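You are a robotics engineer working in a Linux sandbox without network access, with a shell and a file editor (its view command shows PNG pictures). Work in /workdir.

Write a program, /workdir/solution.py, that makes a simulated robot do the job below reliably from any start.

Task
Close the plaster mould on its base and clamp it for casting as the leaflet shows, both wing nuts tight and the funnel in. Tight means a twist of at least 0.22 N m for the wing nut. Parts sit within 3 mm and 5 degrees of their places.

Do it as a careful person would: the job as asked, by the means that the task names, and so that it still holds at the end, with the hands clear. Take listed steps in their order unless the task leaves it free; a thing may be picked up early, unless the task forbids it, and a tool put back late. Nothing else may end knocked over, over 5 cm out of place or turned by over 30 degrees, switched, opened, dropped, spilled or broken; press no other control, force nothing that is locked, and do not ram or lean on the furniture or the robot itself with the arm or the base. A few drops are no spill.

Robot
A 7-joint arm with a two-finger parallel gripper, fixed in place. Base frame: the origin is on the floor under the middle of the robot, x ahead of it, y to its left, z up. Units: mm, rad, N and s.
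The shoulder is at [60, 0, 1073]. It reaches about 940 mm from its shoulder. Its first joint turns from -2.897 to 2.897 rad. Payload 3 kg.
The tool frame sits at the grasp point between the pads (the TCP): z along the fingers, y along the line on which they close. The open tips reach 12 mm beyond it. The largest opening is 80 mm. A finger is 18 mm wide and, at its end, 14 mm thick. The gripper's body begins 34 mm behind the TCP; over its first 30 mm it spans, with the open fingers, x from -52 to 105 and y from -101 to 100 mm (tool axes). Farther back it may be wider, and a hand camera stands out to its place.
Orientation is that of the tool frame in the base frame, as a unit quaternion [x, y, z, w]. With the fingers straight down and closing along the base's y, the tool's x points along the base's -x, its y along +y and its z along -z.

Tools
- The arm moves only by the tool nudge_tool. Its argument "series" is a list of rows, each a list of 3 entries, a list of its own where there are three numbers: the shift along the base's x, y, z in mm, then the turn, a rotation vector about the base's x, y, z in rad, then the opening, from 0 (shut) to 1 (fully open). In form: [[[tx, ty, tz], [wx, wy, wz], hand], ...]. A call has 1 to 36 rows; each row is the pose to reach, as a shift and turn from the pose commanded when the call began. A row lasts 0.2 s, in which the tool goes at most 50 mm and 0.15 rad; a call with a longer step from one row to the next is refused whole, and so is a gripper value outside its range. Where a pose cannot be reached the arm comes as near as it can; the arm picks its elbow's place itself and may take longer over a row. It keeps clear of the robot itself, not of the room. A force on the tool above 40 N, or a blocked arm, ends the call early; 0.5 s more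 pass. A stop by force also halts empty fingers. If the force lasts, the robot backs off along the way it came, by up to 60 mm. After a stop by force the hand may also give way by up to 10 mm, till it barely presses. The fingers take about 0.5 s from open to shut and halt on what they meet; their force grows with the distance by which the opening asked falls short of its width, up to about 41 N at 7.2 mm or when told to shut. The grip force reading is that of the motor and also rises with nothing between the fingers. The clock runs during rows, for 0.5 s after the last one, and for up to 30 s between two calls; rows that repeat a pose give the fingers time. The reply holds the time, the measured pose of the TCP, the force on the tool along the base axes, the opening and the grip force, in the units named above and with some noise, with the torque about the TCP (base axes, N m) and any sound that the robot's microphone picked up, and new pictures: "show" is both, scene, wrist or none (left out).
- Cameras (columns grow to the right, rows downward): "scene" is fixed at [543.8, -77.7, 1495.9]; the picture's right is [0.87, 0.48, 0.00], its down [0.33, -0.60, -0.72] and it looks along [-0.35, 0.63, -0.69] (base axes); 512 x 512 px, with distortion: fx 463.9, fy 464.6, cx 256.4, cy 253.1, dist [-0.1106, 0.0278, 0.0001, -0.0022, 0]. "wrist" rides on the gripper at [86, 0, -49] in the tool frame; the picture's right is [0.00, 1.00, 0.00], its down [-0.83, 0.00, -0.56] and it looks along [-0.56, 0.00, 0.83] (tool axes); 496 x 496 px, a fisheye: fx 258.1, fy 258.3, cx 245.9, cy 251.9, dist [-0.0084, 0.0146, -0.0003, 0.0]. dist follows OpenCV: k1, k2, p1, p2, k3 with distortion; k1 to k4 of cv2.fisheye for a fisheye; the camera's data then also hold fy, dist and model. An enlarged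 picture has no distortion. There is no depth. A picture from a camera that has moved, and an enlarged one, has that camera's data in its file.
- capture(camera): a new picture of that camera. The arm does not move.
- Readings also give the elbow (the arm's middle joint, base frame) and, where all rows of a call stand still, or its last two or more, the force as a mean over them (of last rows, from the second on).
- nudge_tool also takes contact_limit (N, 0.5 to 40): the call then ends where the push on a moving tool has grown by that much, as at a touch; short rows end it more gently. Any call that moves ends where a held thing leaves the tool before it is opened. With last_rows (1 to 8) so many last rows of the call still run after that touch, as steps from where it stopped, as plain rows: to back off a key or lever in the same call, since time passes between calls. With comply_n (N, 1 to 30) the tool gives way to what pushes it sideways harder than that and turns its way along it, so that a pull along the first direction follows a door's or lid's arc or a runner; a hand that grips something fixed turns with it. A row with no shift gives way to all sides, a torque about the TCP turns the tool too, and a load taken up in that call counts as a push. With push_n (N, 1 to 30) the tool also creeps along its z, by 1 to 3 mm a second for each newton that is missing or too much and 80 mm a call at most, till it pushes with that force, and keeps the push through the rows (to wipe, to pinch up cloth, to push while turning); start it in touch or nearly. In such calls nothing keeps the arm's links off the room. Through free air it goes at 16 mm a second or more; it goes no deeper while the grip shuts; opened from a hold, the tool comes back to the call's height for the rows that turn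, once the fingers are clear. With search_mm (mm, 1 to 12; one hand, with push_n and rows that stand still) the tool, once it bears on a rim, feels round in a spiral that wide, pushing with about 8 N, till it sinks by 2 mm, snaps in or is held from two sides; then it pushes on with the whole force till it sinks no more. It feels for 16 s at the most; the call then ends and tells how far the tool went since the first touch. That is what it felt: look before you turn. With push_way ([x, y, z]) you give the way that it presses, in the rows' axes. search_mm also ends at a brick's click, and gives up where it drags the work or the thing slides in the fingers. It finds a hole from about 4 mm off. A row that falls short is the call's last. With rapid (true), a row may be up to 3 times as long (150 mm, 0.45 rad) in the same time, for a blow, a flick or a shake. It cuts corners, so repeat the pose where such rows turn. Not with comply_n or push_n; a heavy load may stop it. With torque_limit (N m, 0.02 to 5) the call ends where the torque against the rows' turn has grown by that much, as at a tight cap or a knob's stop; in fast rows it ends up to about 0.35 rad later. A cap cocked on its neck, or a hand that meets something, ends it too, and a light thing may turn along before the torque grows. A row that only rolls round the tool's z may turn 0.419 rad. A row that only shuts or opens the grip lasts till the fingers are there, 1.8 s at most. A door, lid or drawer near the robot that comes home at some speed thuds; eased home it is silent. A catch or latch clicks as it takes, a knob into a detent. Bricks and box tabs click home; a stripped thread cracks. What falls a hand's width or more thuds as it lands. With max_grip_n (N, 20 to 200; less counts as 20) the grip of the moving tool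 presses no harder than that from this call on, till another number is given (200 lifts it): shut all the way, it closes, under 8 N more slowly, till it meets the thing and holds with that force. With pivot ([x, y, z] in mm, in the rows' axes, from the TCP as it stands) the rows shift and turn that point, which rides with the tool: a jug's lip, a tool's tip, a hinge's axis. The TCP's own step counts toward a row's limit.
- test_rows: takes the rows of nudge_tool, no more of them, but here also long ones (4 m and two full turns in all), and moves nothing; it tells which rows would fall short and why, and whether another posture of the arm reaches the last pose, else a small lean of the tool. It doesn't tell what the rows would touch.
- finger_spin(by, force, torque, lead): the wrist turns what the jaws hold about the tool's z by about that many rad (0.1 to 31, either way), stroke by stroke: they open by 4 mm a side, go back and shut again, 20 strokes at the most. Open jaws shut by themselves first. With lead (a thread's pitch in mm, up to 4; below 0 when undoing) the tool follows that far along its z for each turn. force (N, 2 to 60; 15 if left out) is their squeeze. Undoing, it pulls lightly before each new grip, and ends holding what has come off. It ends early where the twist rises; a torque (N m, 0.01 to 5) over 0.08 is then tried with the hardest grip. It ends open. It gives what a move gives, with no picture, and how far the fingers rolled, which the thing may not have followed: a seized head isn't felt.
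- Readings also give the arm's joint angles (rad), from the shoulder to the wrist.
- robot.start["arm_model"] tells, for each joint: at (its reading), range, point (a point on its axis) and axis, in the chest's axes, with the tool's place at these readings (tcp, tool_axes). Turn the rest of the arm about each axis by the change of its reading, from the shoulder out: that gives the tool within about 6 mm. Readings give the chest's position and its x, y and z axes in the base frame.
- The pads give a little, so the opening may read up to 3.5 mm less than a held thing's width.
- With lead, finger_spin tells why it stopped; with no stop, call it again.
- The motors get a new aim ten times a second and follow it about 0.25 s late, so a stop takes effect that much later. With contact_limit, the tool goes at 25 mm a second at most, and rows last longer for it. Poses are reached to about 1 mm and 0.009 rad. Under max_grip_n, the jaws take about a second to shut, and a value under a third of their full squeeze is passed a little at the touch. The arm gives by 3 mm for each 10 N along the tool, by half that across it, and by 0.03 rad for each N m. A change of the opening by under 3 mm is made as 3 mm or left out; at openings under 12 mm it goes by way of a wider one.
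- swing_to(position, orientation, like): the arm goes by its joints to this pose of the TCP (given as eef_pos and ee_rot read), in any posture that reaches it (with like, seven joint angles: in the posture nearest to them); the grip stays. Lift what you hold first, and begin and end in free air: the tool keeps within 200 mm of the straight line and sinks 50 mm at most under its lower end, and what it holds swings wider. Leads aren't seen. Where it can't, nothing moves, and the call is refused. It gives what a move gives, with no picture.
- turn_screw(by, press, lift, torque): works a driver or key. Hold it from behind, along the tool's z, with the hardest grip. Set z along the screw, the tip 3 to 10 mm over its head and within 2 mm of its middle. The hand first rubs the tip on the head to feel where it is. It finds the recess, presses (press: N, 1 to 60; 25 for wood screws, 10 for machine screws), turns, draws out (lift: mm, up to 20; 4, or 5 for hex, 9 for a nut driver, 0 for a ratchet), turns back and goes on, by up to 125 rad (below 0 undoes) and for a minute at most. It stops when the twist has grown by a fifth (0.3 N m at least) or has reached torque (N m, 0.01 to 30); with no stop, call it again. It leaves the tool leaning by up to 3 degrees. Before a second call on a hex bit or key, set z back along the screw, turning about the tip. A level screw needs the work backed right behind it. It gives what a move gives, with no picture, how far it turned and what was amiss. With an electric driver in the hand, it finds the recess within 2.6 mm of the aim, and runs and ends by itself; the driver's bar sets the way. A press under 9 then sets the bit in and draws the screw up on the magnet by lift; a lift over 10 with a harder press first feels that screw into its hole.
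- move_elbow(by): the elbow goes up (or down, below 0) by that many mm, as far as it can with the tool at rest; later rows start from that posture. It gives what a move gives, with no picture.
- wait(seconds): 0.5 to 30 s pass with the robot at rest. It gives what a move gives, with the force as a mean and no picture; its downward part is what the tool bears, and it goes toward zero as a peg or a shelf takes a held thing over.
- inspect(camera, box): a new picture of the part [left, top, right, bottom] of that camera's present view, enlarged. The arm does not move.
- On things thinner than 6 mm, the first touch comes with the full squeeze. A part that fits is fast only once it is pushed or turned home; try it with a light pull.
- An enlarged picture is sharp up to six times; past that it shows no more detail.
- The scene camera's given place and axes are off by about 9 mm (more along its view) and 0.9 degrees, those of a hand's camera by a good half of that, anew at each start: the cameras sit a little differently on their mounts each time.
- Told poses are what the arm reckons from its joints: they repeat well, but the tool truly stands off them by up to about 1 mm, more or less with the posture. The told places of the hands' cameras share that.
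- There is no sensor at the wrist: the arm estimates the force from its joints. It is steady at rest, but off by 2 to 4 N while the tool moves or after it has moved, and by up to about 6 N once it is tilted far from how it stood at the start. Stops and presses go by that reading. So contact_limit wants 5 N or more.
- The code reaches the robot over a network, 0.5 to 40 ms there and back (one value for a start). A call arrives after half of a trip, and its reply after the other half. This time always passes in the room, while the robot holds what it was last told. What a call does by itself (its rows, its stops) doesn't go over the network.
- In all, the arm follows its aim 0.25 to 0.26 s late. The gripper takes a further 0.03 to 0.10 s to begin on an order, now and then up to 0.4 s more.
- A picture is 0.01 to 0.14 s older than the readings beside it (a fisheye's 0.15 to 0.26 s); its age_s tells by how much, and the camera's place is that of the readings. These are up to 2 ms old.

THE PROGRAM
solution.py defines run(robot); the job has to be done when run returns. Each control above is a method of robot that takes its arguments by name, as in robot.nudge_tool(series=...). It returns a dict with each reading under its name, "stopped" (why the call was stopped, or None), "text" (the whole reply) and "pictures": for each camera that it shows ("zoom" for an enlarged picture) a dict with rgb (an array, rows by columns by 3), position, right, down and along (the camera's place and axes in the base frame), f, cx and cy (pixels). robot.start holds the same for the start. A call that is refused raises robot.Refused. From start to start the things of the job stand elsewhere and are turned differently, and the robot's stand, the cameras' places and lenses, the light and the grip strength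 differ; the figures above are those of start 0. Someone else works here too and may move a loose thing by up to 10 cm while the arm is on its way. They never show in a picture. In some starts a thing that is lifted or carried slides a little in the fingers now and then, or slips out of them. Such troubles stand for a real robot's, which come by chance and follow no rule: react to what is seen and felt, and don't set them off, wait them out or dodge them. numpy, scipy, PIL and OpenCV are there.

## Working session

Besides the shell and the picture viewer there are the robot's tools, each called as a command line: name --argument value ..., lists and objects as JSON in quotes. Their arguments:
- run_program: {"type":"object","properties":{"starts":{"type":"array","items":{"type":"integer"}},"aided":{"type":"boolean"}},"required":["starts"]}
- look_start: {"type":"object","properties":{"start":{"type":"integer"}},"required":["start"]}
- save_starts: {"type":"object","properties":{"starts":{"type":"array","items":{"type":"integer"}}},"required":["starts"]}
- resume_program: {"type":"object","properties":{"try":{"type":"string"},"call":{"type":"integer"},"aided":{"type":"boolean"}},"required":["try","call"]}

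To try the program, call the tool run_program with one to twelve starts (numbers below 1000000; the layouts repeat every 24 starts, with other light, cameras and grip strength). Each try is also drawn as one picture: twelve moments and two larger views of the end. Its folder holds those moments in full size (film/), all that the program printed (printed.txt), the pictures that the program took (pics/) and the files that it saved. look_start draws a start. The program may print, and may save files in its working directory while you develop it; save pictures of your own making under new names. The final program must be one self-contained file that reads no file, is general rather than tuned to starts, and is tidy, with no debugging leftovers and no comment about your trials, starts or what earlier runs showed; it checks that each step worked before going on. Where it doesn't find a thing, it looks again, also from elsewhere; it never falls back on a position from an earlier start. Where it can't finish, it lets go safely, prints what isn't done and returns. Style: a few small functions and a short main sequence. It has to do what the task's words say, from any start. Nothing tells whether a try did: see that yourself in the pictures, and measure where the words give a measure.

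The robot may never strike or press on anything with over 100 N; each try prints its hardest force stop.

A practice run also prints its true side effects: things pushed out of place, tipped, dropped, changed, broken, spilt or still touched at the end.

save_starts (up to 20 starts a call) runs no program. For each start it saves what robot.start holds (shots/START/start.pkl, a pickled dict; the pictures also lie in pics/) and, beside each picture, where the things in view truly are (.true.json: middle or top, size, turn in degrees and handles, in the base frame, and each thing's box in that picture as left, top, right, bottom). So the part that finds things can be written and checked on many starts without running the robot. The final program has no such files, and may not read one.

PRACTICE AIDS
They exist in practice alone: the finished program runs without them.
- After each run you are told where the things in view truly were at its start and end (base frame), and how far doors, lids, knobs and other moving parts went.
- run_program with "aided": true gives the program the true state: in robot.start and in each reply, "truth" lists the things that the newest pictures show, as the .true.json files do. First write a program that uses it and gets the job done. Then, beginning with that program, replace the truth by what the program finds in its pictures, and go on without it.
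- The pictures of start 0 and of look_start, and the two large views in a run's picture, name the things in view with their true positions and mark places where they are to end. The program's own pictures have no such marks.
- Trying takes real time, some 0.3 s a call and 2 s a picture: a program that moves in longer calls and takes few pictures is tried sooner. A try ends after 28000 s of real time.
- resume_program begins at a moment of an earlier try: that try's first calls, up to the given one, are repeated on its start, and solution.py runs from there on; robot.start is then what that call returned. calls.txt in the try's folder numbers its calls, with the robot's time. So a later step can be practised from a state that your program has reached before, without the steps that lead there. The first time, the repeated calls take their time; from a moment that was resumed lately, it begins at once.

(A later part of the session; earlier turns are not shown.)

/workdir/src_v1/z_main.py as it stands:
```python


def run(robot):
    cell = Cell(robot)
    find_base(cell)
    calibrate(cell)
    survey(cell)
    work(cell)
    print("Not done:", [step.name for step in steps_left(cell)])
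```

```bash
cd /workdir && cat src/f_steps.py
```

```text
# ---------------------------------------------------------------- choosing grips

def over_table(tool):
    return min(lowest(PALM, tool), lowest(CAMERA, tool)) - TABLE


def way_in(cell, tool, opening, skipped, least, swings=RAISED):
    """The hand's room, up to 10, at a pose and on its way there; no more is measured once it is under the least."""
    room = min(10, over_table(tool))
    for back in 0, 20, 42:
        if room > least:
            room = min(room, cell.room(tool @ pose(z=back / tool[2, 2]), opening, skipped, (), swings))
    return room


def snagged(cell, tool):
    return sum(np.less(apart(tool, T), (70, 25)).all() for T in cell.snags)


def ease(cell, tool, opening, skipped):
    """Up to 10 for a pose of the hand that has room and that the arm reaches; else minus infinity."""
    strain = cell.arm.strain(tool) if tool[2, 2] < -0.3 else np.inf
    room = way_in(cell, tool, opening, skipped, 2) if strain < np.inf else 0
    return room - strain - 9 * snagged(cell, tool) if room > 2 else -np.inf


def odd_pinch(cell, thing):
    """The best of many more ways to hold a thing that lies far off or in a tight corner; None if none has room."""
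    rng, choices = np.random.default_rng(0), list(product(thing.kind.waists, (1, -1)))
    low, high = np.array([[-40, 0, -0.8, -0.2, -22, -17, 0, -0.9], [62, 1, 0.8, 0.2, 22, 17, 11, 0.9]])
    best = [(-np.inf, 0, (low + high) / 2, None) for _ in choices]
    for size in np.geomspace(1, 0.03, 24):
        hopeful = sorted(range(len(choices)), key=lambda i: -best[i][0])[:int(4 + 1.5 * size * len(choices))]
        for i in islice(cycle(hopeful), 300):
            x = np.clip(best[i][2] + size * (high - low) * rng.normal(0, 0.4, 8) * (rng.random(8) < 0.6), low, high)
            grip = pinch(thing.kind, thing.pose, *choices[i], *x[:7])
            hold = min(bite(thing.kind.shape, grip.tool @ pose(rx=tip), grip.width) for tip in (0, x[3])) if grip else 0
            if hold > 0.07:
                tool, grip = thing.pose @ grip.start, grip._replace(swing=x[7])
                room = min(np.add(cell.arm.leeway(tool, grip.swing), (5, 0)))
                cost = (grip.cost + abs(grip.swing)) / 2 + 0.6 / hold + 4 * snagged(cell, tool)
                if room - cost > best[i][0]:
                    room = min(room, way_in(cell, tool, grip.opening, [thing], best[i][0] + cost, [grip.swing]))
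                    best[i] = max(best[i], (room - cost, room, x, grip), key=lambda rated: rated[0])
    return max((rated for rated in best if rated[1] > 1), key=lambda rated: rated[0], default=[None])[-1]


def any_grips(thing):
    kind = thing.kind
    return [*kind.grips, *kind.rough_grips] if thing.upright else pinches(kind, tuple(thing.pose[2, :3].round(2)))


def can_take(cell, thing, *skipped):
    return any(ease(cell, thing.pose @ grip.start, grip.opening, (thing, *skipped)) > -np.inf
               for grip in any_grips(thing))


def boxed_in(cell, thing, goal):
    """The loose things that the hand could no longer take if this one were at the goal."""
    with thing.supposed_at(goal):
        return [other for other in cell.loose() if other is not thing and norm(other.middle - thing.middle) < 280
                and not can_take(cell, other) and can_take(cell, other, thing)]


def choose_grip(cell, thing, grips, goals, beside=(), accept=None):
    """The merit, the grip and the goal that leave the hand most room, where it takes the thing and where it lets go."""
    known, best = {}, (-np.inf, None, None)

    def merit(tool, opening):
        key = (tool.round(2) + 0.0).tobytes(), opening
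        if key not in known:
            known[key] = ease(cell, tool, opening, (thing, *beside))
        return known[key]

    for grip in sorted(grips, key=lambda grip: grip.cost):
        if 20 - grip.cost <= best[0]:
            break
        here = merit(thing.pose @ grip.start, grip.opening) - grip.cost
        for goal in goals:
            if here + 10 > best[0]:
                total = here + merit(goal @ grip.tool, grip.width + 7)
                if total > best[0] and (accept is None or accept(grip, goal)):
                    best = total, grip, goal
    return best


def plan(cell, thing):
    """The best way to take the thing straight to the next place for its kind; a nut needs the wrist wound back."""
    kind = thing.kind
    step = next(step for step in steps_left(cell) if step.kind is kind)
    alike = [0] if kind is half else [0, 180] if kind in (yoke, bar) else ROUND
    direct = kind.grips if thing.upright else any_grips(thing) if kind is funnel else []
    return choose_grip(cell, thing, direct, [cell.base.pose @ step.place @ pose(rz=turn * DEG) for turn in alike],
                       [other for other in cell.all(half) if other.step and kind is half],
                       lambda grip, goal: kind is not nut or cell.arm.twist(goal @ grip.tool) > 150 * DEG)


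def free_spots(cell, thing):
    """Some spots of the bare table, near and roomy ones first; a thing that has to be turned up needs more room."""
    table, shape = righted(cell.base.pose) @ pose(z=-SLAB), thing.kind.shape
    others = np.vstack([apply(where, other.skin)[:, :2] for other, where in cell.bodies(thing)])
    spots, chosen, shunned = [], [], thing.stops + [T[:3, 3] for T in cell.snags]
    for x, y in product(range(-320, 321, 20), range(-120, 141, 20)):
        spot = apply(table, (x, y, 0))
        room = norm(others - spot[:2], axis=1).min() - norm((shape.high - shape.low)[:2]) / 2
        if abs(x) > 100 and room > 6 and 380 < norm(spot[:2] - cell.arm.shoulder[:2]) < (760 if thing.upright else 720):
            spots.append((norm(spot[:2] - thing.middle[:2]) - 4 * min(room, 50 if thing.upright else 130), spot))
    for _, spot in sorted(spots, key=lambda rated: rated[0]):
        if len(chosen) < 6 and all(norm(spot[:2] - other[:2]) > 70 for other in chosen + shunned):
            chosen.append(spot)
    return chosen


def laid(shape, way, spot):
    """The shape's poses on a spot, lying this way, at all headings."""
    return [pose(*spot, rz=turn * DEG) @ stood(shape, way) for turn in range(0, 360, 30)]


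def turned_up(thing):
    """Ways to let go of a fallen thing that are a step nearer to upright."""
    if tilt(thing.pose) > 150 * DEG:
        return [thing.pose @ pose(ry=turn * DEG) for turn in (90, -90, 80, -80)]
    return [righted(thing.pose, share * thing.kind.rocks * DEG) for share in (0, 0.5, 1) if thing.kind.rocks]


def next_move(cell, thing, ways, spots):
    """A grip and a goal that lay the thing in one of the ways on one of the spots, so that the work can go on; or None.

    A fallen thing may be let go a little over the table, which leaves the hand more room to turn it.
    """
    kind, verdicts, foresight, fall = thing.kind, {}, iter([True] * 36), 0 if thing.upright else 7

    def leads_on(_, goal):
        if goal.tobytes() not in verdicts:
            settles = tilt(goal) < (kind.rocks + 1) * DEG
            with thing.supposed_at(pose(*spot - Z) @ stood(kind.shape, righted(goal) if settles else goal)):
                verdict = plan(cell, thing)[0] > (10 if settles else 0) and not boxed_in(cell, thing, thing.pose)
                if not verdict and not settles and next(foresight, False):
                    verdict = next_move(cell, thing, turned_up(thing), [spot])
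            verdicts[goal.tobytes()] = verdict
        return verdicts[goal.tobytes()]

    grips_here = [grip for grip in any_grips(thing) if ease(cell, thing.pose @ grip.start, grip.opening, [thing]) > -np.inf]
    for way, spot in product(ways, spots):
        _, grip, goal = choose_grip(cell, thing, grips_here, laid(kind.shape, way, spot + fall * Z), accept=leads_on)
        if grip:
            return grip, goal
    return None


# ---------------------------------------------------------------- taking and setting

IN_HAND = 2.5, 0.6, 2.5, 0.015, 0.06, 0.006
ASKEW = 4, 3, 4, 0.15, 0.15, 0.15
SETTLED = 2, 2, 2, 0.03, 0.03, 0.05
EMPTY = 2


def sight(cell, thing, reach, spread=CLOSE):
    """The pose at which a new picture shows the thing, within this reach of where it was; or None."""
    kind, before, view = thing.kind, thing.pose, cell.look(thing.corners() if reach < 30 else None)
    guesses = [before, *islice(search([view], kind, before, (reach, reach)), 30 if thing.upright else 0)]
    found, score = cell.best_fit([view], kind, guesses, spread, [thing])
    if score < CERTAIN:
        return sight(cell, thing, 130, LEVEL) if reach < 30 and thing.upright else None
    return found @ pose(rz=np.pi) if apart(found, before)[1] > 90 and kind is not half else found


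def locate(cell, thing):
    """Looks twice at a loose thing; tells whether it lies still, about where it was."""
    before, first, second = thing.pose, sight(cell, thing, 15), sight(cell, thing, 15)
    if second is None:
        cell.lose(thing)
        raise Trouble(f"the {thing.kind.name} is not where it was")
    thing.put(second)
    return first is not None and apart(first, second)[0] < 2 and np.less(apart(second, before), (8, 10)).all()


def clearance(thing, tool):
    """The step back along the tool that brings the fingertips over the thing."""
    return pose(z=(apply(thing.pose, thing.kind.shape.skin)[:, 2].max() + 19 - tool[2, 3]) / tool[2, 2])


def pick_up(cell, thing, grip):
    """Takes the thing; tells False, and leaves it, if it is no longer where it was."""
    arm, name, hold = cell.arm, thing.kind.name, grip.start
    arm.opening, back = grip.opening, clearance(thing, thing.pose @ hold)
    cell.travel(arm.within_reach(pose(z=28) @ thing.pose @ hold @ back), grip.swing)
    if not locate(cell, thing):
        return False
    arm.go(thing.pose @ hold @ back)
    if arm.go(thing.pose @ hold, 4, contact_limit=8) or apart(arm.pose, thing.pose @ hold)[0] < 2.5:
        arm.jaws(0)
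        if abs(arm.width - grip.width) < 3 or hold is not grip.tool and arm.width > 5:
            thing.carrier, thing.place = arm, inv(grip.tool)
            if arm.rise(32 if thing.kind is funnel else 20, 5, contact_limit=15):
                return True
            thing.put(thing.pose)
        arm.jaws(grip.opening)
    cell.snags.append(arm.aim)
    arm.move(arm.within_reach(arm.aim @ back), 10)
    cell.lose(thing)
    raise Trouble(f"the {name} was not taken up")


def measure_grasp(cell, views, thing):
    """Corrects where the thing sits in the fingers, also if it has slid or swung; tells whether it is seen there."""
    best = 0, None
    for spread, slide, swing in product((IN_HAND, ASKEW), (0, 9, 18), (0, 0.2, -0.2)):
        guess = pose(z=slide, ry=swing) @ thing.place
        x, support = fit([(view, thing.kind.shape, lambda x: inv(cell.mount) @ pose(*x) @ guess)
                          for view in cell.seeing(views, thing)], spread, (8, 5, 3, 2, 1.2, 0.8))
        best = max(best, (support - 0.06 * (spread is ASKEW), pose(*x) @ guess), key=lambda fitted: fitted[0])
        if best[0] > 0.75:
            break
    seen = best[0] > SURE and cell.arm.width > EMPTY
    thing.place = best[1] if seen else thing.place
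    return seen


def lower(arm, tool, press):
    """Presses the load down at this pose of the tool; tells whether it got there."""
    arm.go(pose(z=-2 - 0.3 * press) @ tool, 2.5, contact_limit=press)
    return arm.pose[2, 3] - tool[2, 3] < 2 and arm.width > EMPTY


def let_go(cell, thing, play, carrier=None):
    """Opens the fingers and draws them back over the thing; from under a yoke's bridge they first come out level."""
    arm = cell.arm
    arm.move(arm.pose)
    thing.put(thing.pose, carrier)
    arm.jaws(min(80, arm.width + play))
    if thing.kind is yoke and tilt(arm.pose, -1) > 40 * DEG:
        arm.move(nudged(arm.aim, -24 * unit(arm.aim[:3, 2] * [1, 1, 0])), 6)
    back = arm.within_reach(arm.aim @ clearance(thing, arm.pose))
    arm.move(back, 6)
    arm.rise(26, 14)


def put_down(cell, thing, goal):
    """Sets the held thing on the table; one that may have rocked or rolled is then looked for."""
    cell.travel(pose(z=18) @ goal @ inv(thing.place))
    seen = measure_grasp(cell, [cell.look(), cell.look(thing.corners())], thing)
    tool = goal @ inv(thing.place)
    cell.arm.go(pose(z=-min(15, over_table(tool) - 2)) @ tool, 2.5, contact_limit=10)
    let_go(cell, thing, 14)
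    thing.put(pose(*thing.pose[:2, 3] - goal[:2, 3]) @ goal)
    if not seen or tilt(goal) > 2 * DEG or lowest(thing.kind.shape, goal) > TABLE + 3:
        cell.lose(thing)


def free_hand(cell):
    """Puts down what the hand still holds; what has slipped out of it is to be looked for."""
    arm = cell.arm
    for thing in cell.held():
        arm.jaws(0)
        if arm.width < EMPTY:
            cell.lose(thing)
            arm.rise(30)
        else:
            arm.rise(40, 5, contact_limit=15)
            ways = righted(thing.pose), thing.pose, righted(arm.pose, up=-1) @ thing.place
            goals = [goal for way, spot in product(ways, free_spots(cell, thing)[:3]) for goal in laid(thing.kind.shape, way, spot)]
            put_down(cell, thing, max(goals, key=lambda goal: round(ease(cell, goal @ inv(thing.place), arm.width + 14, [thing]), -1)))


def fetch(cell, thing):
    """Moves a loose thing to a free spot, as near upright as the hand can set it; tells whether there was a way."""
    ways = [righted(thing.pose)] if thing.upright else turned_up(thing) + [thing.pose]
    move = next_move(cell, thing, ways, free_spots(cell, thing)) if len(thing.stops) < 3 else None
    if move and pick_up(cell, thing, move[0]):
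        put_down(cell, thing, move[1])
        thing.stops.append(thing.middle)
    return move is not None


def move_off(cell, thing):
    thing.stops.append(thing.middle)
    return fetch(cell, thing)


def fish_out(cell, thing):
    """Takes a thing in whatever way the hand has room for, and puts it down in the open; tells whether there was a way."""
    grip = odd_pinch(cell, thing)
    if grip and pick_up(cell, thing, grip):
        free_hand(cell)
    return grip is not None


def make_way(cell, thing):
    """For a thing that cannot be fetched: moves a neighbour out of the hand's way, or fishes it out."""
    near = sorted(cell.loose(), key=lambda other: norm(other.middle - thing.middle))[1:]
    near = [other for other in near if other.kind is not funnel and norm(other.middle - thing.middle) < 220]
    in_the_way = [] if can_take(cell, thing) else [other for other in near if can_take(cell, thing, other)]
    if not (any(move_off(cell, other) for other in in_the_way) or fish_out(cell, thing)
            or any(move_off(cell, other) for other in near)):
        cell.lose(thing)
        raise Trouble(f"there is no way to take the {thing.kind.name}")


# ---------------------------------------------------------------- the steps of the leaflet

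def steps_left(cell):
    return [step for step in STEPS if not any(thing.step is step for thing in cell.things)]


def sits(cell, thing, step):
    """Whether the thing is in the step's place; a nut may be anywhere on the thread of its stud."""
    kind, off = thing.kind, inv(cell.base.pose @ step.place) @ thing.pose
    shift = apply(off, kind.shape.middle) - kind.shape.middle
    if kind is nut:
        return norm(shift[:2]) < 3 and -11 < shift[2] < 2.5 and tilt(off) < 9 * DEG
    turn = 0 if len(kind.turns) == 1 else wrapped(heading(off), 2 * np.pi if kind is half else np.pi)
    return norm(shift) < 2.3 and max(tilt(off), abs(turn)) < 3.5 * DEG


def on_base(cell, thing):
    return (abs(apply(inv(cell.base.pose), thing.middle)[:2]) < BASE.high[:2] + 15).all()


def hover(cell, thing, step, place):
    """Holds the thing near its place, and measures it and the base in the same pictures."""
    taken, tool = thing.place, cell.base.pose @ step.hover @ place @ inv(thing.place)
    cell.travel(nudged(tool, step.stand_off * unit(tool[:3, 0] * [1, 1, 0])))
    target = apply(cell.base.pose @ place @ inv(thing.pose), thing.corners())
    views = [cell.look(), cell.look(np.vstack([thing.corners(), target]))]
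    if not measure_grasp(cell, views, thing) or apart(thing.place, taken)[1] > 18:
        raise Trouble(f"the {thing.kind.name} does not sit well in the fingers")
    if not cell.measure(views, cell.base):
        free_hand(cell)
        refind_base(cell)
        raise Trouble("the base was not seen where it had been")


def seat(cell, thing, step, place):
    """Presses the thing home, and sees that it has stayed level; a half slides the last bit sideways, round the plug."""
    arm = cell.arm
    for _ in range(3):
        hover(cell, thing, step, place)
        tool = cell.base.pose @ place @ inv(thing.place)
        if step.kind is half:
            arm.go(pose(*cell.base.pose[:3, 1] * 8 * np.sign(step.hover[1, 3])) @ pose(z=2) @ tool)
            arm.go(pose(z=1) @ tool, 1.5, contact_limit=6)
        else:
            arm.go(pose(z=step.hover[2, 3] - 7) @ tool)
        if lower(arm, tool, 6 if step.kind is nut else 12):
            if not measure_grasp(cell, [cell.look(thing.corners())], thing) or tilt(thing.pose) < 4.5 * DEG:
                return
        arm.rise(max(5, tool[2, 3] + step.hover[2, 3] - arm.aim[2, 3]), 5, contact_limit=15)
    raise Trouble(f"the {step.name} does not go down")


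def start_thread(arm, thing):
    """Turns the held nut about its stud as far as the wrist allows, pressing lightly."""
    axis, angle = righted(thing.pose), arm.twist(arm.aim) + 95 * DEG
    arm.follow([axis @ pose(z=-1.6 * s, rz=-angle * s) @ inv(axis) @ arm.aim
                for s in np.linspace(0, 1, int(angle / 0.14) + 2)[1:]], torque_limit=0.3)
    thing.place = pose(z=-0.6) @ thing.place


def tighten(cell, thing):
    """Drives the wings round with the edges of the fingers till the twist stops them twice; False if the thread doesn't take."""
    arm, stops, lag = cell.arm, 0, 48 * DEG
    arm.opening = 26
    for stroke in range(24):
        fork = max((tool_at((0, 0, 19), towards) for towards in (0, np.pi)),
                   key=lambda T: (arm.strain(thing.pose @ T) < 2.5, arm.twist(thing.pose @ T)))
        cell.travel(pose(z=30) @ righted(thing.pose) @ fork)
        if not cell.measure([cell.look(thing.corners())], thing, (1, 1, 2, 0.02, 0.02, 0.15)):
            cell.lose(thing)
            raise Trouble("the wing nut is not seen on its stud")
        if stops >= 2 and thing.place[2, 3] < BAR_TOP + 1.5:
            return True
        if stroke >= 7 and thing.place[2, 3] > NUT_START - 1.5:
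            return False
        start = righted(thing.pose) @ fork
        if arm.go(start, 5, contact_limit=8):
            arm.move(arm.aim @ pose(rz=min(np.pi + lag, arm.twist(start) + 98 * DEG)), torque_limit=0.4)
            stops = stops + 1 if "torque" in arm.stop else 0
            turned = max(0, arm.twist(start) - arm.twist(arm.pose) - lag)
            thing.place = thing.place @ pose(z=-THREAD * turned / (2 * np.pi), rz=-turned)
            arm.move(arm.aim @ pose(rz=-0.25))
        arm.rise(30, 15)
    raise Trouble("the wing nut does not get tight")


def bring(cell, things, step):
    """Takes one of the things to the step's place, or does what has to come before that. What lies on the base goes first."""
    plans = {thing: plan(cell, thing) for thing in things}
    thing = max(things, key=lambda thing: plans[thing][0] + 100 * on_base(cell, thing))
    _, grip, goal = plans[thing]
    if any(fetch(cell, other) for other in things
           if not plans[other][1] and (not grip or step.kind is half or on_base(cell, other))):
        return
    if not grip:
        return make_way(cell, thing)
    place = inv(cell.base.pose) @ goal
    if any(fetch(cell, other) for other in boxed_in(cell, thing, goal)) or not pick_up(cell, thing, grip):
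        return
    seat(cell, thing, step, place)
    if step.kind is nut:
        start_thread(cell.arm, thing)
    let_go(cell, thing, 3.5 if step is STEPS[2] else 8, cell.base)
    views = [cell.look(), cell.look(thing.corners())]
    if not (cell.measure(views, cell.base) and cell.measure(views, thing, SETTLED) and sits(cell, thing, step)):
        cell.lose(thing)
        raise Trouble(f"the {step.name} is not seen in its place")


def advance(cell):
    """Does the next thing that the job needs; tells whether all is done."""
    free_hand(cell)
    for kind, count in STOCK:
        while kind.grips and len(cell.all(kind)) < count:
            seek(cell, kind)
    step = steps_left(cell)[0]
    things = [thing for thing in cell.loose() if thing.kind is step.kind]
    for thing in (thing for thing in things if sits(cell, thing, step)):
        thing.put(thing.pose, cell.base)
        if step.kind is not nut or all(tighten(cell, each) for each in [thing] + [n for n in cell.all(nut) if n.step]):
            thing.step = step
            return not steps_left(cell)
    bring(cell, things, step)
    return False
```

```bash
cd /workdir && cat src/z_main.py src/d_arm.py src/b_parts.py
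```

```text
def take_stock(cell):
    find_base(cell)
    calibrate(cell)
    survey(cell)
    return True


def stand_clear(cell):
    free_hand(cell)
    cell.arm.rise(max(0, TABLE + 300 - cell.arm.pose[2, 3]))
    return True


def persist(action, cell, troubles):
    """Repeats an action till it tells that it is done, or has met with so many troubles."""
    for _ in range(70):
        try:
            if action(cell):
                return True
        except (Trouble, cell.robot.Refused) as trouble:
            print(f"Trouble: {trouble}.")
            troubles -= 1
            if not troubles:
                break
    return False


def run(robot):
    cell = Cell(robot)
    if persist(take_stock, cell, 3):
        persist(advance, cell, 12)
    persist(stand_clear, cell, 3)
    left = [step.name for step in steps_left(cell)]
    print("Not done: " + ", ".join(left) if left else "The mould is closed and clamped, and the funnel is in.")


# ---------------------------------------------------------------- the arm

class Arm:
    def __init__(self, robot):
        self.robot = robot
        self.note(robot.start)
        self.aim, self.opening = self.pose, min(robot.start["gripper_width"], 80)
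        self.shoulder = np.add(robot.start["chest position"], robot.start["arm_model"]["point"][1])

    def note(self, reply):
        self.width, self.joints, self.stop = reply["gripper_width"], reply["joint angles"], reply.get("stopped") or ""
        self.pose = pose(*reply["eef_pos"], *Rotation.from_quat(reply["ee_rot"]).as_rotvec())

    def bearing(self, T):
        return np.arctan2(*(T[:2, 3] - self.shoulder[:2])[::-1])

    def twist(self, T):
        """How far the hand, if set upright, is turned from 'camera towards the robot'."""
        return (heading(righted(T, up=-1)) - self.bearing(T) - 45 * DEG) % (2 * np.pi) - 135 * DEG

    def posture(self, T, swing=0.0):
        """The reach to spare and the forearm's direction in the tool's axes, with the elbow swung aside by an angle."""
        forearm = to_shoulder = (self.shoulder - T[:3, 3]) @ T[:3, :3] + 207 * Z
        for _ in range(3):
            chord = to_shoulder - 88 * unit(forearm * [1, 1, 0])
            span, chord = norm(chord), unit(chord)
            slope = np.arccos(min(1, (span ** 2 + 393 ** 2 - 327 ** 2) / (2 * 393 * span))) + 0.21
            aside = unit(np.cross(chord, T[2, :3]))
            forearm = np.cos(slope) * chord + np.sin(slope) * (np.sin(swing) * aside - np.cos(swing) * np.cross(chord, aside))
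        return 712 - span, forearm

    def leeway(self, T, swing=0.0):
        """The reach (mm) and the twist (degrees) that the arm has to spare."""
        spare, (x, y, _) = self.posture(T, swing)
        twist, added = self.twist(T) / DEG - 45, wrapped(np.arctan2(y, x) - self.twist(T)) / DEG
        return spare, min(151 - abs(twist + added), 163 - abs(twist), 70 - abs(added))

    def strain(self, T):
        """0 for an easy pose, more near the limits of reach and twist, infinite beyond them."""
        spare, slack = self.leeway(T)
        return np.inf if min(spare, slack) < 0 else max(0, 3 - spare / 8) + max(0, 3 - slack / 5)

    def wrist(self, T, swing):
        x, y, z = self.posture(T, swing)[1]
        return T @ pose(rz=np.arctan2(y, x)) @ pose(88, 0, -207, ry=-np.arcsin(z))

    def joints_for(self, T, swing):
        """The joint angles that bring the tool to this pose, with the elbow swung aside by an angle."""
        model, forearm = self.robot.start["arm_model"], self.wrist(T, swing)[:3, 0]
        start = pose(*model["tcp"], *Rotation.from_matrix(np.transpose(model["tool_axes"])).as_rotvec())

        def misses(angles):
            links = [pose(*self.robot.start["chest position"])]
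            for turn, point, axis in zip(angles - model["at"], np.array(model["point"]), np.array(model["axis"])):
                links.append(links[-1] @ pose(*point, *turn * axis) @ pose(*-point))
            off = inv(T) @ links[-1] @ start
            return np.r_[off[:3, 3] / 100, turn_of(off), links[4][:3, :3] @ model["axis"][4] + forearm]

        return least_squares(misses, self.joints).x

    def within_reach(self, T):
        """The pose, drawn in towards the shoulder if need be."""
        return pose(*unit((self.shoulder - T[:3, 3]) * [1, 1, 0]) * 1.2 * max(0, 4 - self.posture(T)[0])) @ T

    def path(self, start, end, step=40, turn_step=0.13):
        """Poses along a straight line, turning the way that the wrist allows."""
        swing = self.bearing(end) + self.twist(end) - self.bearing(start) - self.twist(start)
        lean, shift = turn_of(pose(rz=-swing) @ end @ inv(start)), end[:3, 3] - start[:3, 3]
        n = int(max(norm(shift) / step, (abs(swing) + norm(lean)) / turn_step)) + 1
        return [nudged(nudged(start, turn=s * lean), s * shift, (0, 0, s * swing)) for s in np.arange(1, n + 1) / n]

    def follow(self, poses, **limits):
        """Moves through the poses; tells whether it got to the last one."""
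        for leg in (poses[i:i + 36] for i in range(0, len(poses), 36)):
            rows = [[(T[:3, 3] - self.aim[:3, 3]).tolist(), turn_of(T @ inv(self.aim)).tolist(), float(self.opening) / 80]
                    for T in leg]
            self.note(self.robot.nudge_tool(series=rows, **limits))
            if not self.stop and np.greater(apart(self.pose, leg[-1]), (8, 4)).any():
                self.stop = "the arm fell short"
            if not self.arrived(leg[-1]):
                return False
        return True

    def arrived(self, aim):
        self.aim = self.pose if self.stop else aim
        if "left the tool" in self.stop and not self.opening:
            raise Trouble("the part slipped out of the fingers")
        return not self.stop

    def set_elbow(self, swing):
        """Raises the elbow, or swings it aside by an angle; the latter needs free air round the hand."""
        if swing:
            self.note(self.robot.swing_to(position=self.aim[:3, 3].tolist(), like=self.joints_for(self.aim, swing).tolist(),
                                          orientation=Rotation.from_matrix(self.aim[:3, :3]).as_quat().tolist()))
        else:
            self.note(self.robot.move_elbow(by=200))
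        return self.arrived(self.aim)

    def move(self, target, step=40, **limits):
        """A straight move. Open fingers that brush past a thing may report it as lost; the move then goes on."""
        for _ in range(3):
            if self.follow(self.path(self.aim, target, step) + [target], **limits):
                return True
            if "left the tool" not in self.stop:
                break
        return False

    def go(self, target, step=10, **limits):
        """A short, exact move: it makes up for how far the tool now stands off its aim."""
        return self.move(target @ inv(self.pose) @ self.aim, step, **limits)

    def rise(self, height, step=20, **limits):
        return self.move(self.within_reach(pose(z=height) @ self.aim), step, **limits)

    def jaws(self, opening):
        self.opening = opening
        self.follow([self.aim] * 3)


# ---------------------------------------------------------------- the parts, each standing on z = 0

def bore(radius, height, x=0.0):
    return Round((-1, radius), (0, radius), (height, radius), (height + 1, radius), x=x)


TABLE, SLAB, STUD_X, SHOULDER_Z, STUD_TOP = 750, 18, 78, 125, 152
STUD = (-3, 7), (0, 7), (SHOULDER_Z, 7), (SHOULDER_Z + 0.01, 3.9), (STUD_TOP - 1, 3.9), (STUD_TOP, 2.9)
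CAVITY = (19.51, 21), (34, 26.4), (48, 27.7), (64, 24.5), (80, 15), (90, 11.5), (100, 13)
PARTING = (0, 24.6), (19.5, 24.6), *CAVITY, (100.01, 28.75), (105, 29.75)
WING = (8, 2.4), (18.6, 9), (20, 20), (17.6, 23), (12.9, 23), (8, 12)

BASE = Shape([box((-100, 100), (-85, 85), (-SLAB, -1.8)), Round((-3, 6), (0, 6), (5.5, 6), (7, 4.5)),
              Round(*STUD, x=-STUD_X), Round(*STUD, x=STUD_X)])
PLUG = Shape([Round((0, 24), (18, 24), (18.01, 15), (21, 13))], [bore(6.5, 7)])
HALF = Shape([box((-52, 52), (0, 42), (0, 105))], [Round((-1, 24.6), *PARTING, (106, 29.75))],
             [line((s * r0, 0, z0), (s * r1, 0, z1)) for (z0, r0), (z1, r1) in zip(PARTING, PARTING[1:]) for s in (1, -1)])
YOKE = Shape([box((-8, 8), (-51.5, 51.5), (0, 47))],
             [box((-20, 20), (-42.5, 42.5), (-12, 33)), Prism([(-46, -1), (46, -1), (42.5, 9), (-42.5, 9)], (-20, 20), 0)],
             [line((x, a * s, za), (x, b * s, zb)) for x in (-8, 8) for s in (1, -1)
              for a, za, b, zb in ((0, 33, 42.5, 33), (42.5, 33, 42.5, 9))])
COLLAR = Shape([Round((0, 26.5), (1.5, 28), (24.5, 28), (26, 26.5))], [bore(12.4, 26)])
BAR = Shape([box((-95, 95), (-19, 19), (0, 16))], [bore(4.75, 16, -STUD_X), bore(10, 16), bore(4.75, 16, STUD_X)])
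NUT = Shape([Round((0, 9), (11, 9), (12, 8))] + [Prism(np.multiply(WING, (s, 1)), (-2, 2)) for s in (1, -1)],
            [bore(4.25, 12)])
FUNNEL = Shape([Round((-24, 8), (-0.01, 9.4), (0, 14), (2.8, 14), (2.81, 9.25), (28, 28), (40, 28))],
               [Round((4, 6.3), (28, 25.3), (40, 25.3), (41, 25.3))])
REST = Shape([box((-80, 80), (-22, 22), (0, 30))])
LEAFLET = Shape([Prism([(-97, 0), (96, 0), (53, 265)], (-210, 210), 0)], [],
                [line((x0, 150 * up0 - 97, 265 * up0), (x1, 150 * up1 - 97, 265 * up1)) for x0, up0, x1, up1 in (
                    (-201, 0.325, 201, 0.325), (-201, 0.615, 201, 0.615), (84, 0.05, 165, 0.05), (84, 0.275, 165, 0.275),
                    (84, 0.05, 84, 0.275), (165, 0.05, 165, 0.275))])


@lru_cache
def fingers(opening):
    """Both fingers in the tool's axes."""
    return Shape([Prism([(s * (opening / 2 + y), z) for y, z in outline], (-half, half), 0) for s in (1, -1)
                  for half, outline in ((9, ((0, 12), (14, 12), (14, -6), (0, -6))),
                                        (10.5, ((1, -6), (15, -6), (27, -24), (27, -34), (10, -34))))])


# The dark faces of the fingers, 40 mm apart, as the hand camera sees them.
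PADS = Shape([box((-9.6, 8.4), (s * 20.1, s * 29.5), (-4.85, 10.55)) for s in (1, -1)])
PALM = Shape([box((-22, 22), (-102, 102), (-50, -34)), box((-30, 30), (-104, 104), (-105, -50)),
              box((-43, 43), (-90, 90), (-150, -100)), Round((-280, 49), (-150, 49)),
              box((-52, -28), (-18, 18), (-86, -44))])
CAMERA = Shape([Prism([(72, -50), (93, -44), (106, -62), (106, -76), (72, -76)], (-14, 14)),
                box((25, 85), (-6, 6), (-96, -60))])
# The wrist's housing and the end of the forearm, with x towards the elbow.
WRIST = Shape([Prism([(r * np.sin(a), r * np.cos(a)) for a in np.arange(15, 360, 30) * DEG], span)
               for r, span in ((45, (-47, 20)), (50, (20, 120)))] + [box((0, 150), (60, 115), (-45, 45))])
DOWN = pose(rx=np.pi)


def tool_at(point, towards, pitch=0.0):
    """Fingers down at a point, the camera's side turned to a heading; a pitch below 0 lowers the camera."""
    return pose(*point, rz=towards) @ DOWN @ pose(ry=pitch)


# The tool's pose on the part before the jaws shut, and after: a part that is taken askew turns into line with them.
Grip = namedtuple("Grip", "start tool width opening cost swing", defaults=[0.0])


def grips(width, play, points, headings, pitches=(0, 12, -12, 24, -24, 36, -36), cost=0.0):
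    """Ways to hold an upright part; a pitched hand is raised so that its fingertips come no lower."""
    found = []
    for (i, point), towards, pitch in product(enumerate(points), headings, np.multiply(pitches, DEG)):
        tool = pose(z=9 * abs(np.sin(pitch)) + 12 * np.cos(pitch) - 12) @ tool_at(point, towards * DEG, pitch)
        found.append(Grip(tool, tool, width, width + 2 * play, cost + abs(pitch) / (8 * DEG) + i / 2))
    return found


def leaning(plain, leans, play):
    """The grips with the hand leant sideways, to reach farther."""
    return [Grip(grip.tool @ pose(rx=side * lean * DEG), grip.tool, grip.width, min(78, grip.width + 2 * play), grip.cost + lean / 3)
            for grip in plain for lean in leans for side in (1, -1)]


def bite(shape, tool, width):
    """How much of the pads bears on the shape when they shut to this width: 1 if both bear fully."""
    pad = np.array(list(product(np.linspace(-9, 8, 10), [width / 2 - 1], np.linspace(-4, 10.5, 8))))
    return min(np.mean(shape.depth(apply(tool, pad * [1, side, 1])) > 0) for side in (1, -1))


def pinch(kind, where, waist, side, pitch, lean, skew=0.0, tip=0.0, aside=0.0, along=0.0, back=0.0):
    """A grip across a waist of a part that lies anyhow; None if the waist is steep or the hand does not fit round it.

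    The hand leans by a share of the waist's slope; it may also start askew, tipped and off centre, and take less of the part.
    """
    point, axis, width = waist
    across, opening = where[:3, :3] @ axis, min(80, round(width + 14 + 28 * abs(skew) + 2 * abs(aside)))
    slope, level, middle = np.arcsin(np.clip(across[2], -1, 1)), unit(across * [1, 1, 0]), apply(where, point)
    if abs(slope) > 0.5:
        return None
    tool = tool_at(middle, np.arctan2(level[1], level[0]) + side * np.pi / 2, pitch * DEG)
    tool = nudged(tool, along * np.cross(level, Z) + back * Z, lean * slope * np.cross(level, Z))
    lift = max(0, lowest(kind.shape, where) + 1.2 - lowest(fingers(opening), tool @ pose(rx=tip)))
    start = inv(where) @ pose(*middle, rz=skew) @ pose(*aside * level + lift * Z - middle) @ tool @ pose(rx=tip)
    hand = [(PALM, start), (CAMERA, start)] + [(fingers(opening), start @ pose(z=-way)) for way in (0, 12)]
    if lift > 9 or any(gap(*part, kind.shape, np.eye(4)) < 1 + abs(aside) / 12 for part in hand):
        return None
    cost = abs(pitch) / 25 + lift / 6 + 4 * abs(slope) * (2 - lean) + 6 * (abs(skew) + abs(tip))
    return Grip(start, inv(where) @ pose(z=lift) @ tool, width, opening, cost + (abs(aside) + abs(along) + back) / 8)


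@lru_cache
def pinches(kind, up):
    """The plain ways to hold a fallen part, given which way is up in its own axes."""
    where = pose(0, 0, 0, *Rotation.align_vectors([Z], [up])[0].as_rotvec())
    found = (pinch(kind, where, waist, side, pitch, lean) for waist in kind.waists for side in (1, -1)
             for pitch in range(-35, 56, 10) for lean in ((0, 1) if abs(np.dot(up, waist[1])) > 0.08 else (1,)))
    return [grip for grip in found if grip]


def diameters(z, width):
    return [((0, 0, z), (np.cos(a * DEG), np.sin(a * DEG), 0), width) for a in range(0, 180, 15)]


# Colours are ranges of hue (degrees), saturation and brightness (the table's is 1).
WHITE, SLATE = ((-180, 180), (0, 0.22), (0.3, 9)), ((-180, 180), (0, 0.35), (0, 0.68))
RED, BLUE = ((-20, 15), (0.3, 1), (0.1, 9)), ((-175, -115), (0.25, 1), (0.05, 9))
WOOD, BRASS = ((10, 50), (0.24, 0.75), (0.1, 9)), ((18, 65), (0.5, 1), (0.1, 9))
ROUND, X, Y, Z = range(0, 360, 15), *np.eye(3)


@dataclass(eq=False)
class Kind:
    name: str
    shape: Shape
    colour: tuple
    turns: list             # the headings that are searched
    grips: list = ()        # those that can set the part in its place
    rough_grips: list = ()  # those that can only fetch it
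    waists: list = ()       # (point, axis, width) to pinch it by when it has fallen over
    rocks: float = 0        # the tilt from which it still settles upright
    falls: list = ()        # the turns about x and y to search when a white part has fallen


base = Kind("base", BASE, SLATE, range(0, 180, 3))
leaflet = Kind("leaflet", LEAFLET, WHITE, np.arange(-30, 31, 1.5))
rest = Kind("rest", REST, WOOD, range(0, 180, 3))
plug = Kind("plug", PLUG, WHITE, [0], grips(48, 5, [(0, 0, 14.5)], ROUND),
            leaning(grips(48, 5, [(0, 0, 18.5)], ROUND, (0, 24), 4), (9,), 8), diameters(13, 48) + [((0, 0, 10), Z, 21)], 30,
            [(turn, 0) for turn in (20, 40, 65, 90, 150, 180)])
SIDES = grips(42, 10, [(23, 21, 87), (-23, 21, 87)], (0, 180), cost=6)
half = Kind("mould half", HALF, WHITE, range(0, 360, 5), grips(34, 9, [(0, 25, 99)], (0, 180), (0,)),
            SIDES + leaning(SIDES, (9, 18, 26), 18), [((x, 21, 80), Y, 42) for x in (30, -30)] + [((x, 2, 54), X, 26) for x in (39, -39)],
            12, [(turn, 0) for turn in (18, -18, 75, -75, 90, -90, -105)] + [(0, turn) for turn in (15, -15, 90, -90)])
yoke = Kind("yoke", YOKE, RED, range(0, 180, 5), grips(16, 6, [(0, 33, 47), (0, -33, 47)], (90, 270)),
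            leaning(grips(16, 6, [(0, 0, 42)], (90, 270), cost=3), (0, 10), 9),
            [((0, y, z), Y, 9) for y in (47, -47) for z in (17, 21)]
            + [((0, y, 40), axis, width) for axis, width in ((X, 16), (Z, 14)) for y in (0, 28, -28)], 9)
collar = Kind("collar", COLLAR, WHITE, [0], grips(56, 5, [(0, 0, 19.5)], ROUND),
              leaning(grips(56, 5, [(0, 0, 22)], ROUND, (0, 24), 4), (9,), 8), diameters(16, 56) + [((0, 0, 13), Z, 26)], 30,
              [(turn, 0) for turn in (20, 40, 65, 90)])
bar = Kind("bar", BAR, WOOD, np.arange(0, 180, 2.5), grips(38, 4, [(x, 0, 14.5) for x in (0, 20, -20, 40, -40)], (0, 180)),
           grips(38, 4, [(x, 0, 14.5) for x in (60, -60, 78, -78)], (0, 180), cost=3),
           [((x, 0, 10), Y, 38) for x in (0, 40, -40, 78, -78)] + [((0, y, 8), Z, 16) for y in (12, -12)], 60)
nut = Kind("wing nut", NUT, BRASS, range(0, 180, 10), grips(40, 5, [(0, 0, 21)], (90, 270), (0,)),
           grips(40, 5, [(0, 0, 21)], (90, 270)) + grips(18, 4, [(0, 0, 14)], (0, 180, 25, -25, 155, 205)),
           [((0, 0, 16), X, 40), ((0, 0, 12), Y, 18), ((0, 0, 9), Z, 18)], 24)
funnel = Kind("funnel", FUNNEL, BLUE, [0], grips(56, 5, [(0, 0, 38)], ROUND), [], diameters(34, 56) + diameters(-13, 17.5))

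# A step's place is in the base's axes: x along the studs, y towards the leaflet. The part is checked from its
# hover; the hand stands off towards the camera's side where the part would hide the base.
Step = namedtuple("Step", "name kind place hover stand_off", defaults=[0])
BAR_TOP, NUT_START, THREAD = 142, 149.4, 1.25
STEPS = [Step("foot plug", plug, pose(), pose(z=22)),
         Step("rear half", half, pose(), pose(0, 12, 28)),
         Step("front half", half, pose(rz=np.pi), pose(0, -20, 28)),
         Step("first yoke", yoke, pose(41, 0, 72.5), pose(z=48)),
         Step("second yoke", yoke, pose(-41, 0, 72.5), pose(z=48)),
         Step("collar", collar, pose(z=100), pose(z=28)),
         Step("clamp bar", bar, pose(z=126), pose(0, -45, 43), 45),
         Step("first wing nut", nut, pose(-STUD_X, 0, NUT_START), pose(z=15)),
         Step("second wing nut", nut, pose(STUD_X, 0, NUT_START), pose(z=15)),
         Step("funnel", funnel, pose(z=BAR_TOP), pose(z=36))]
```

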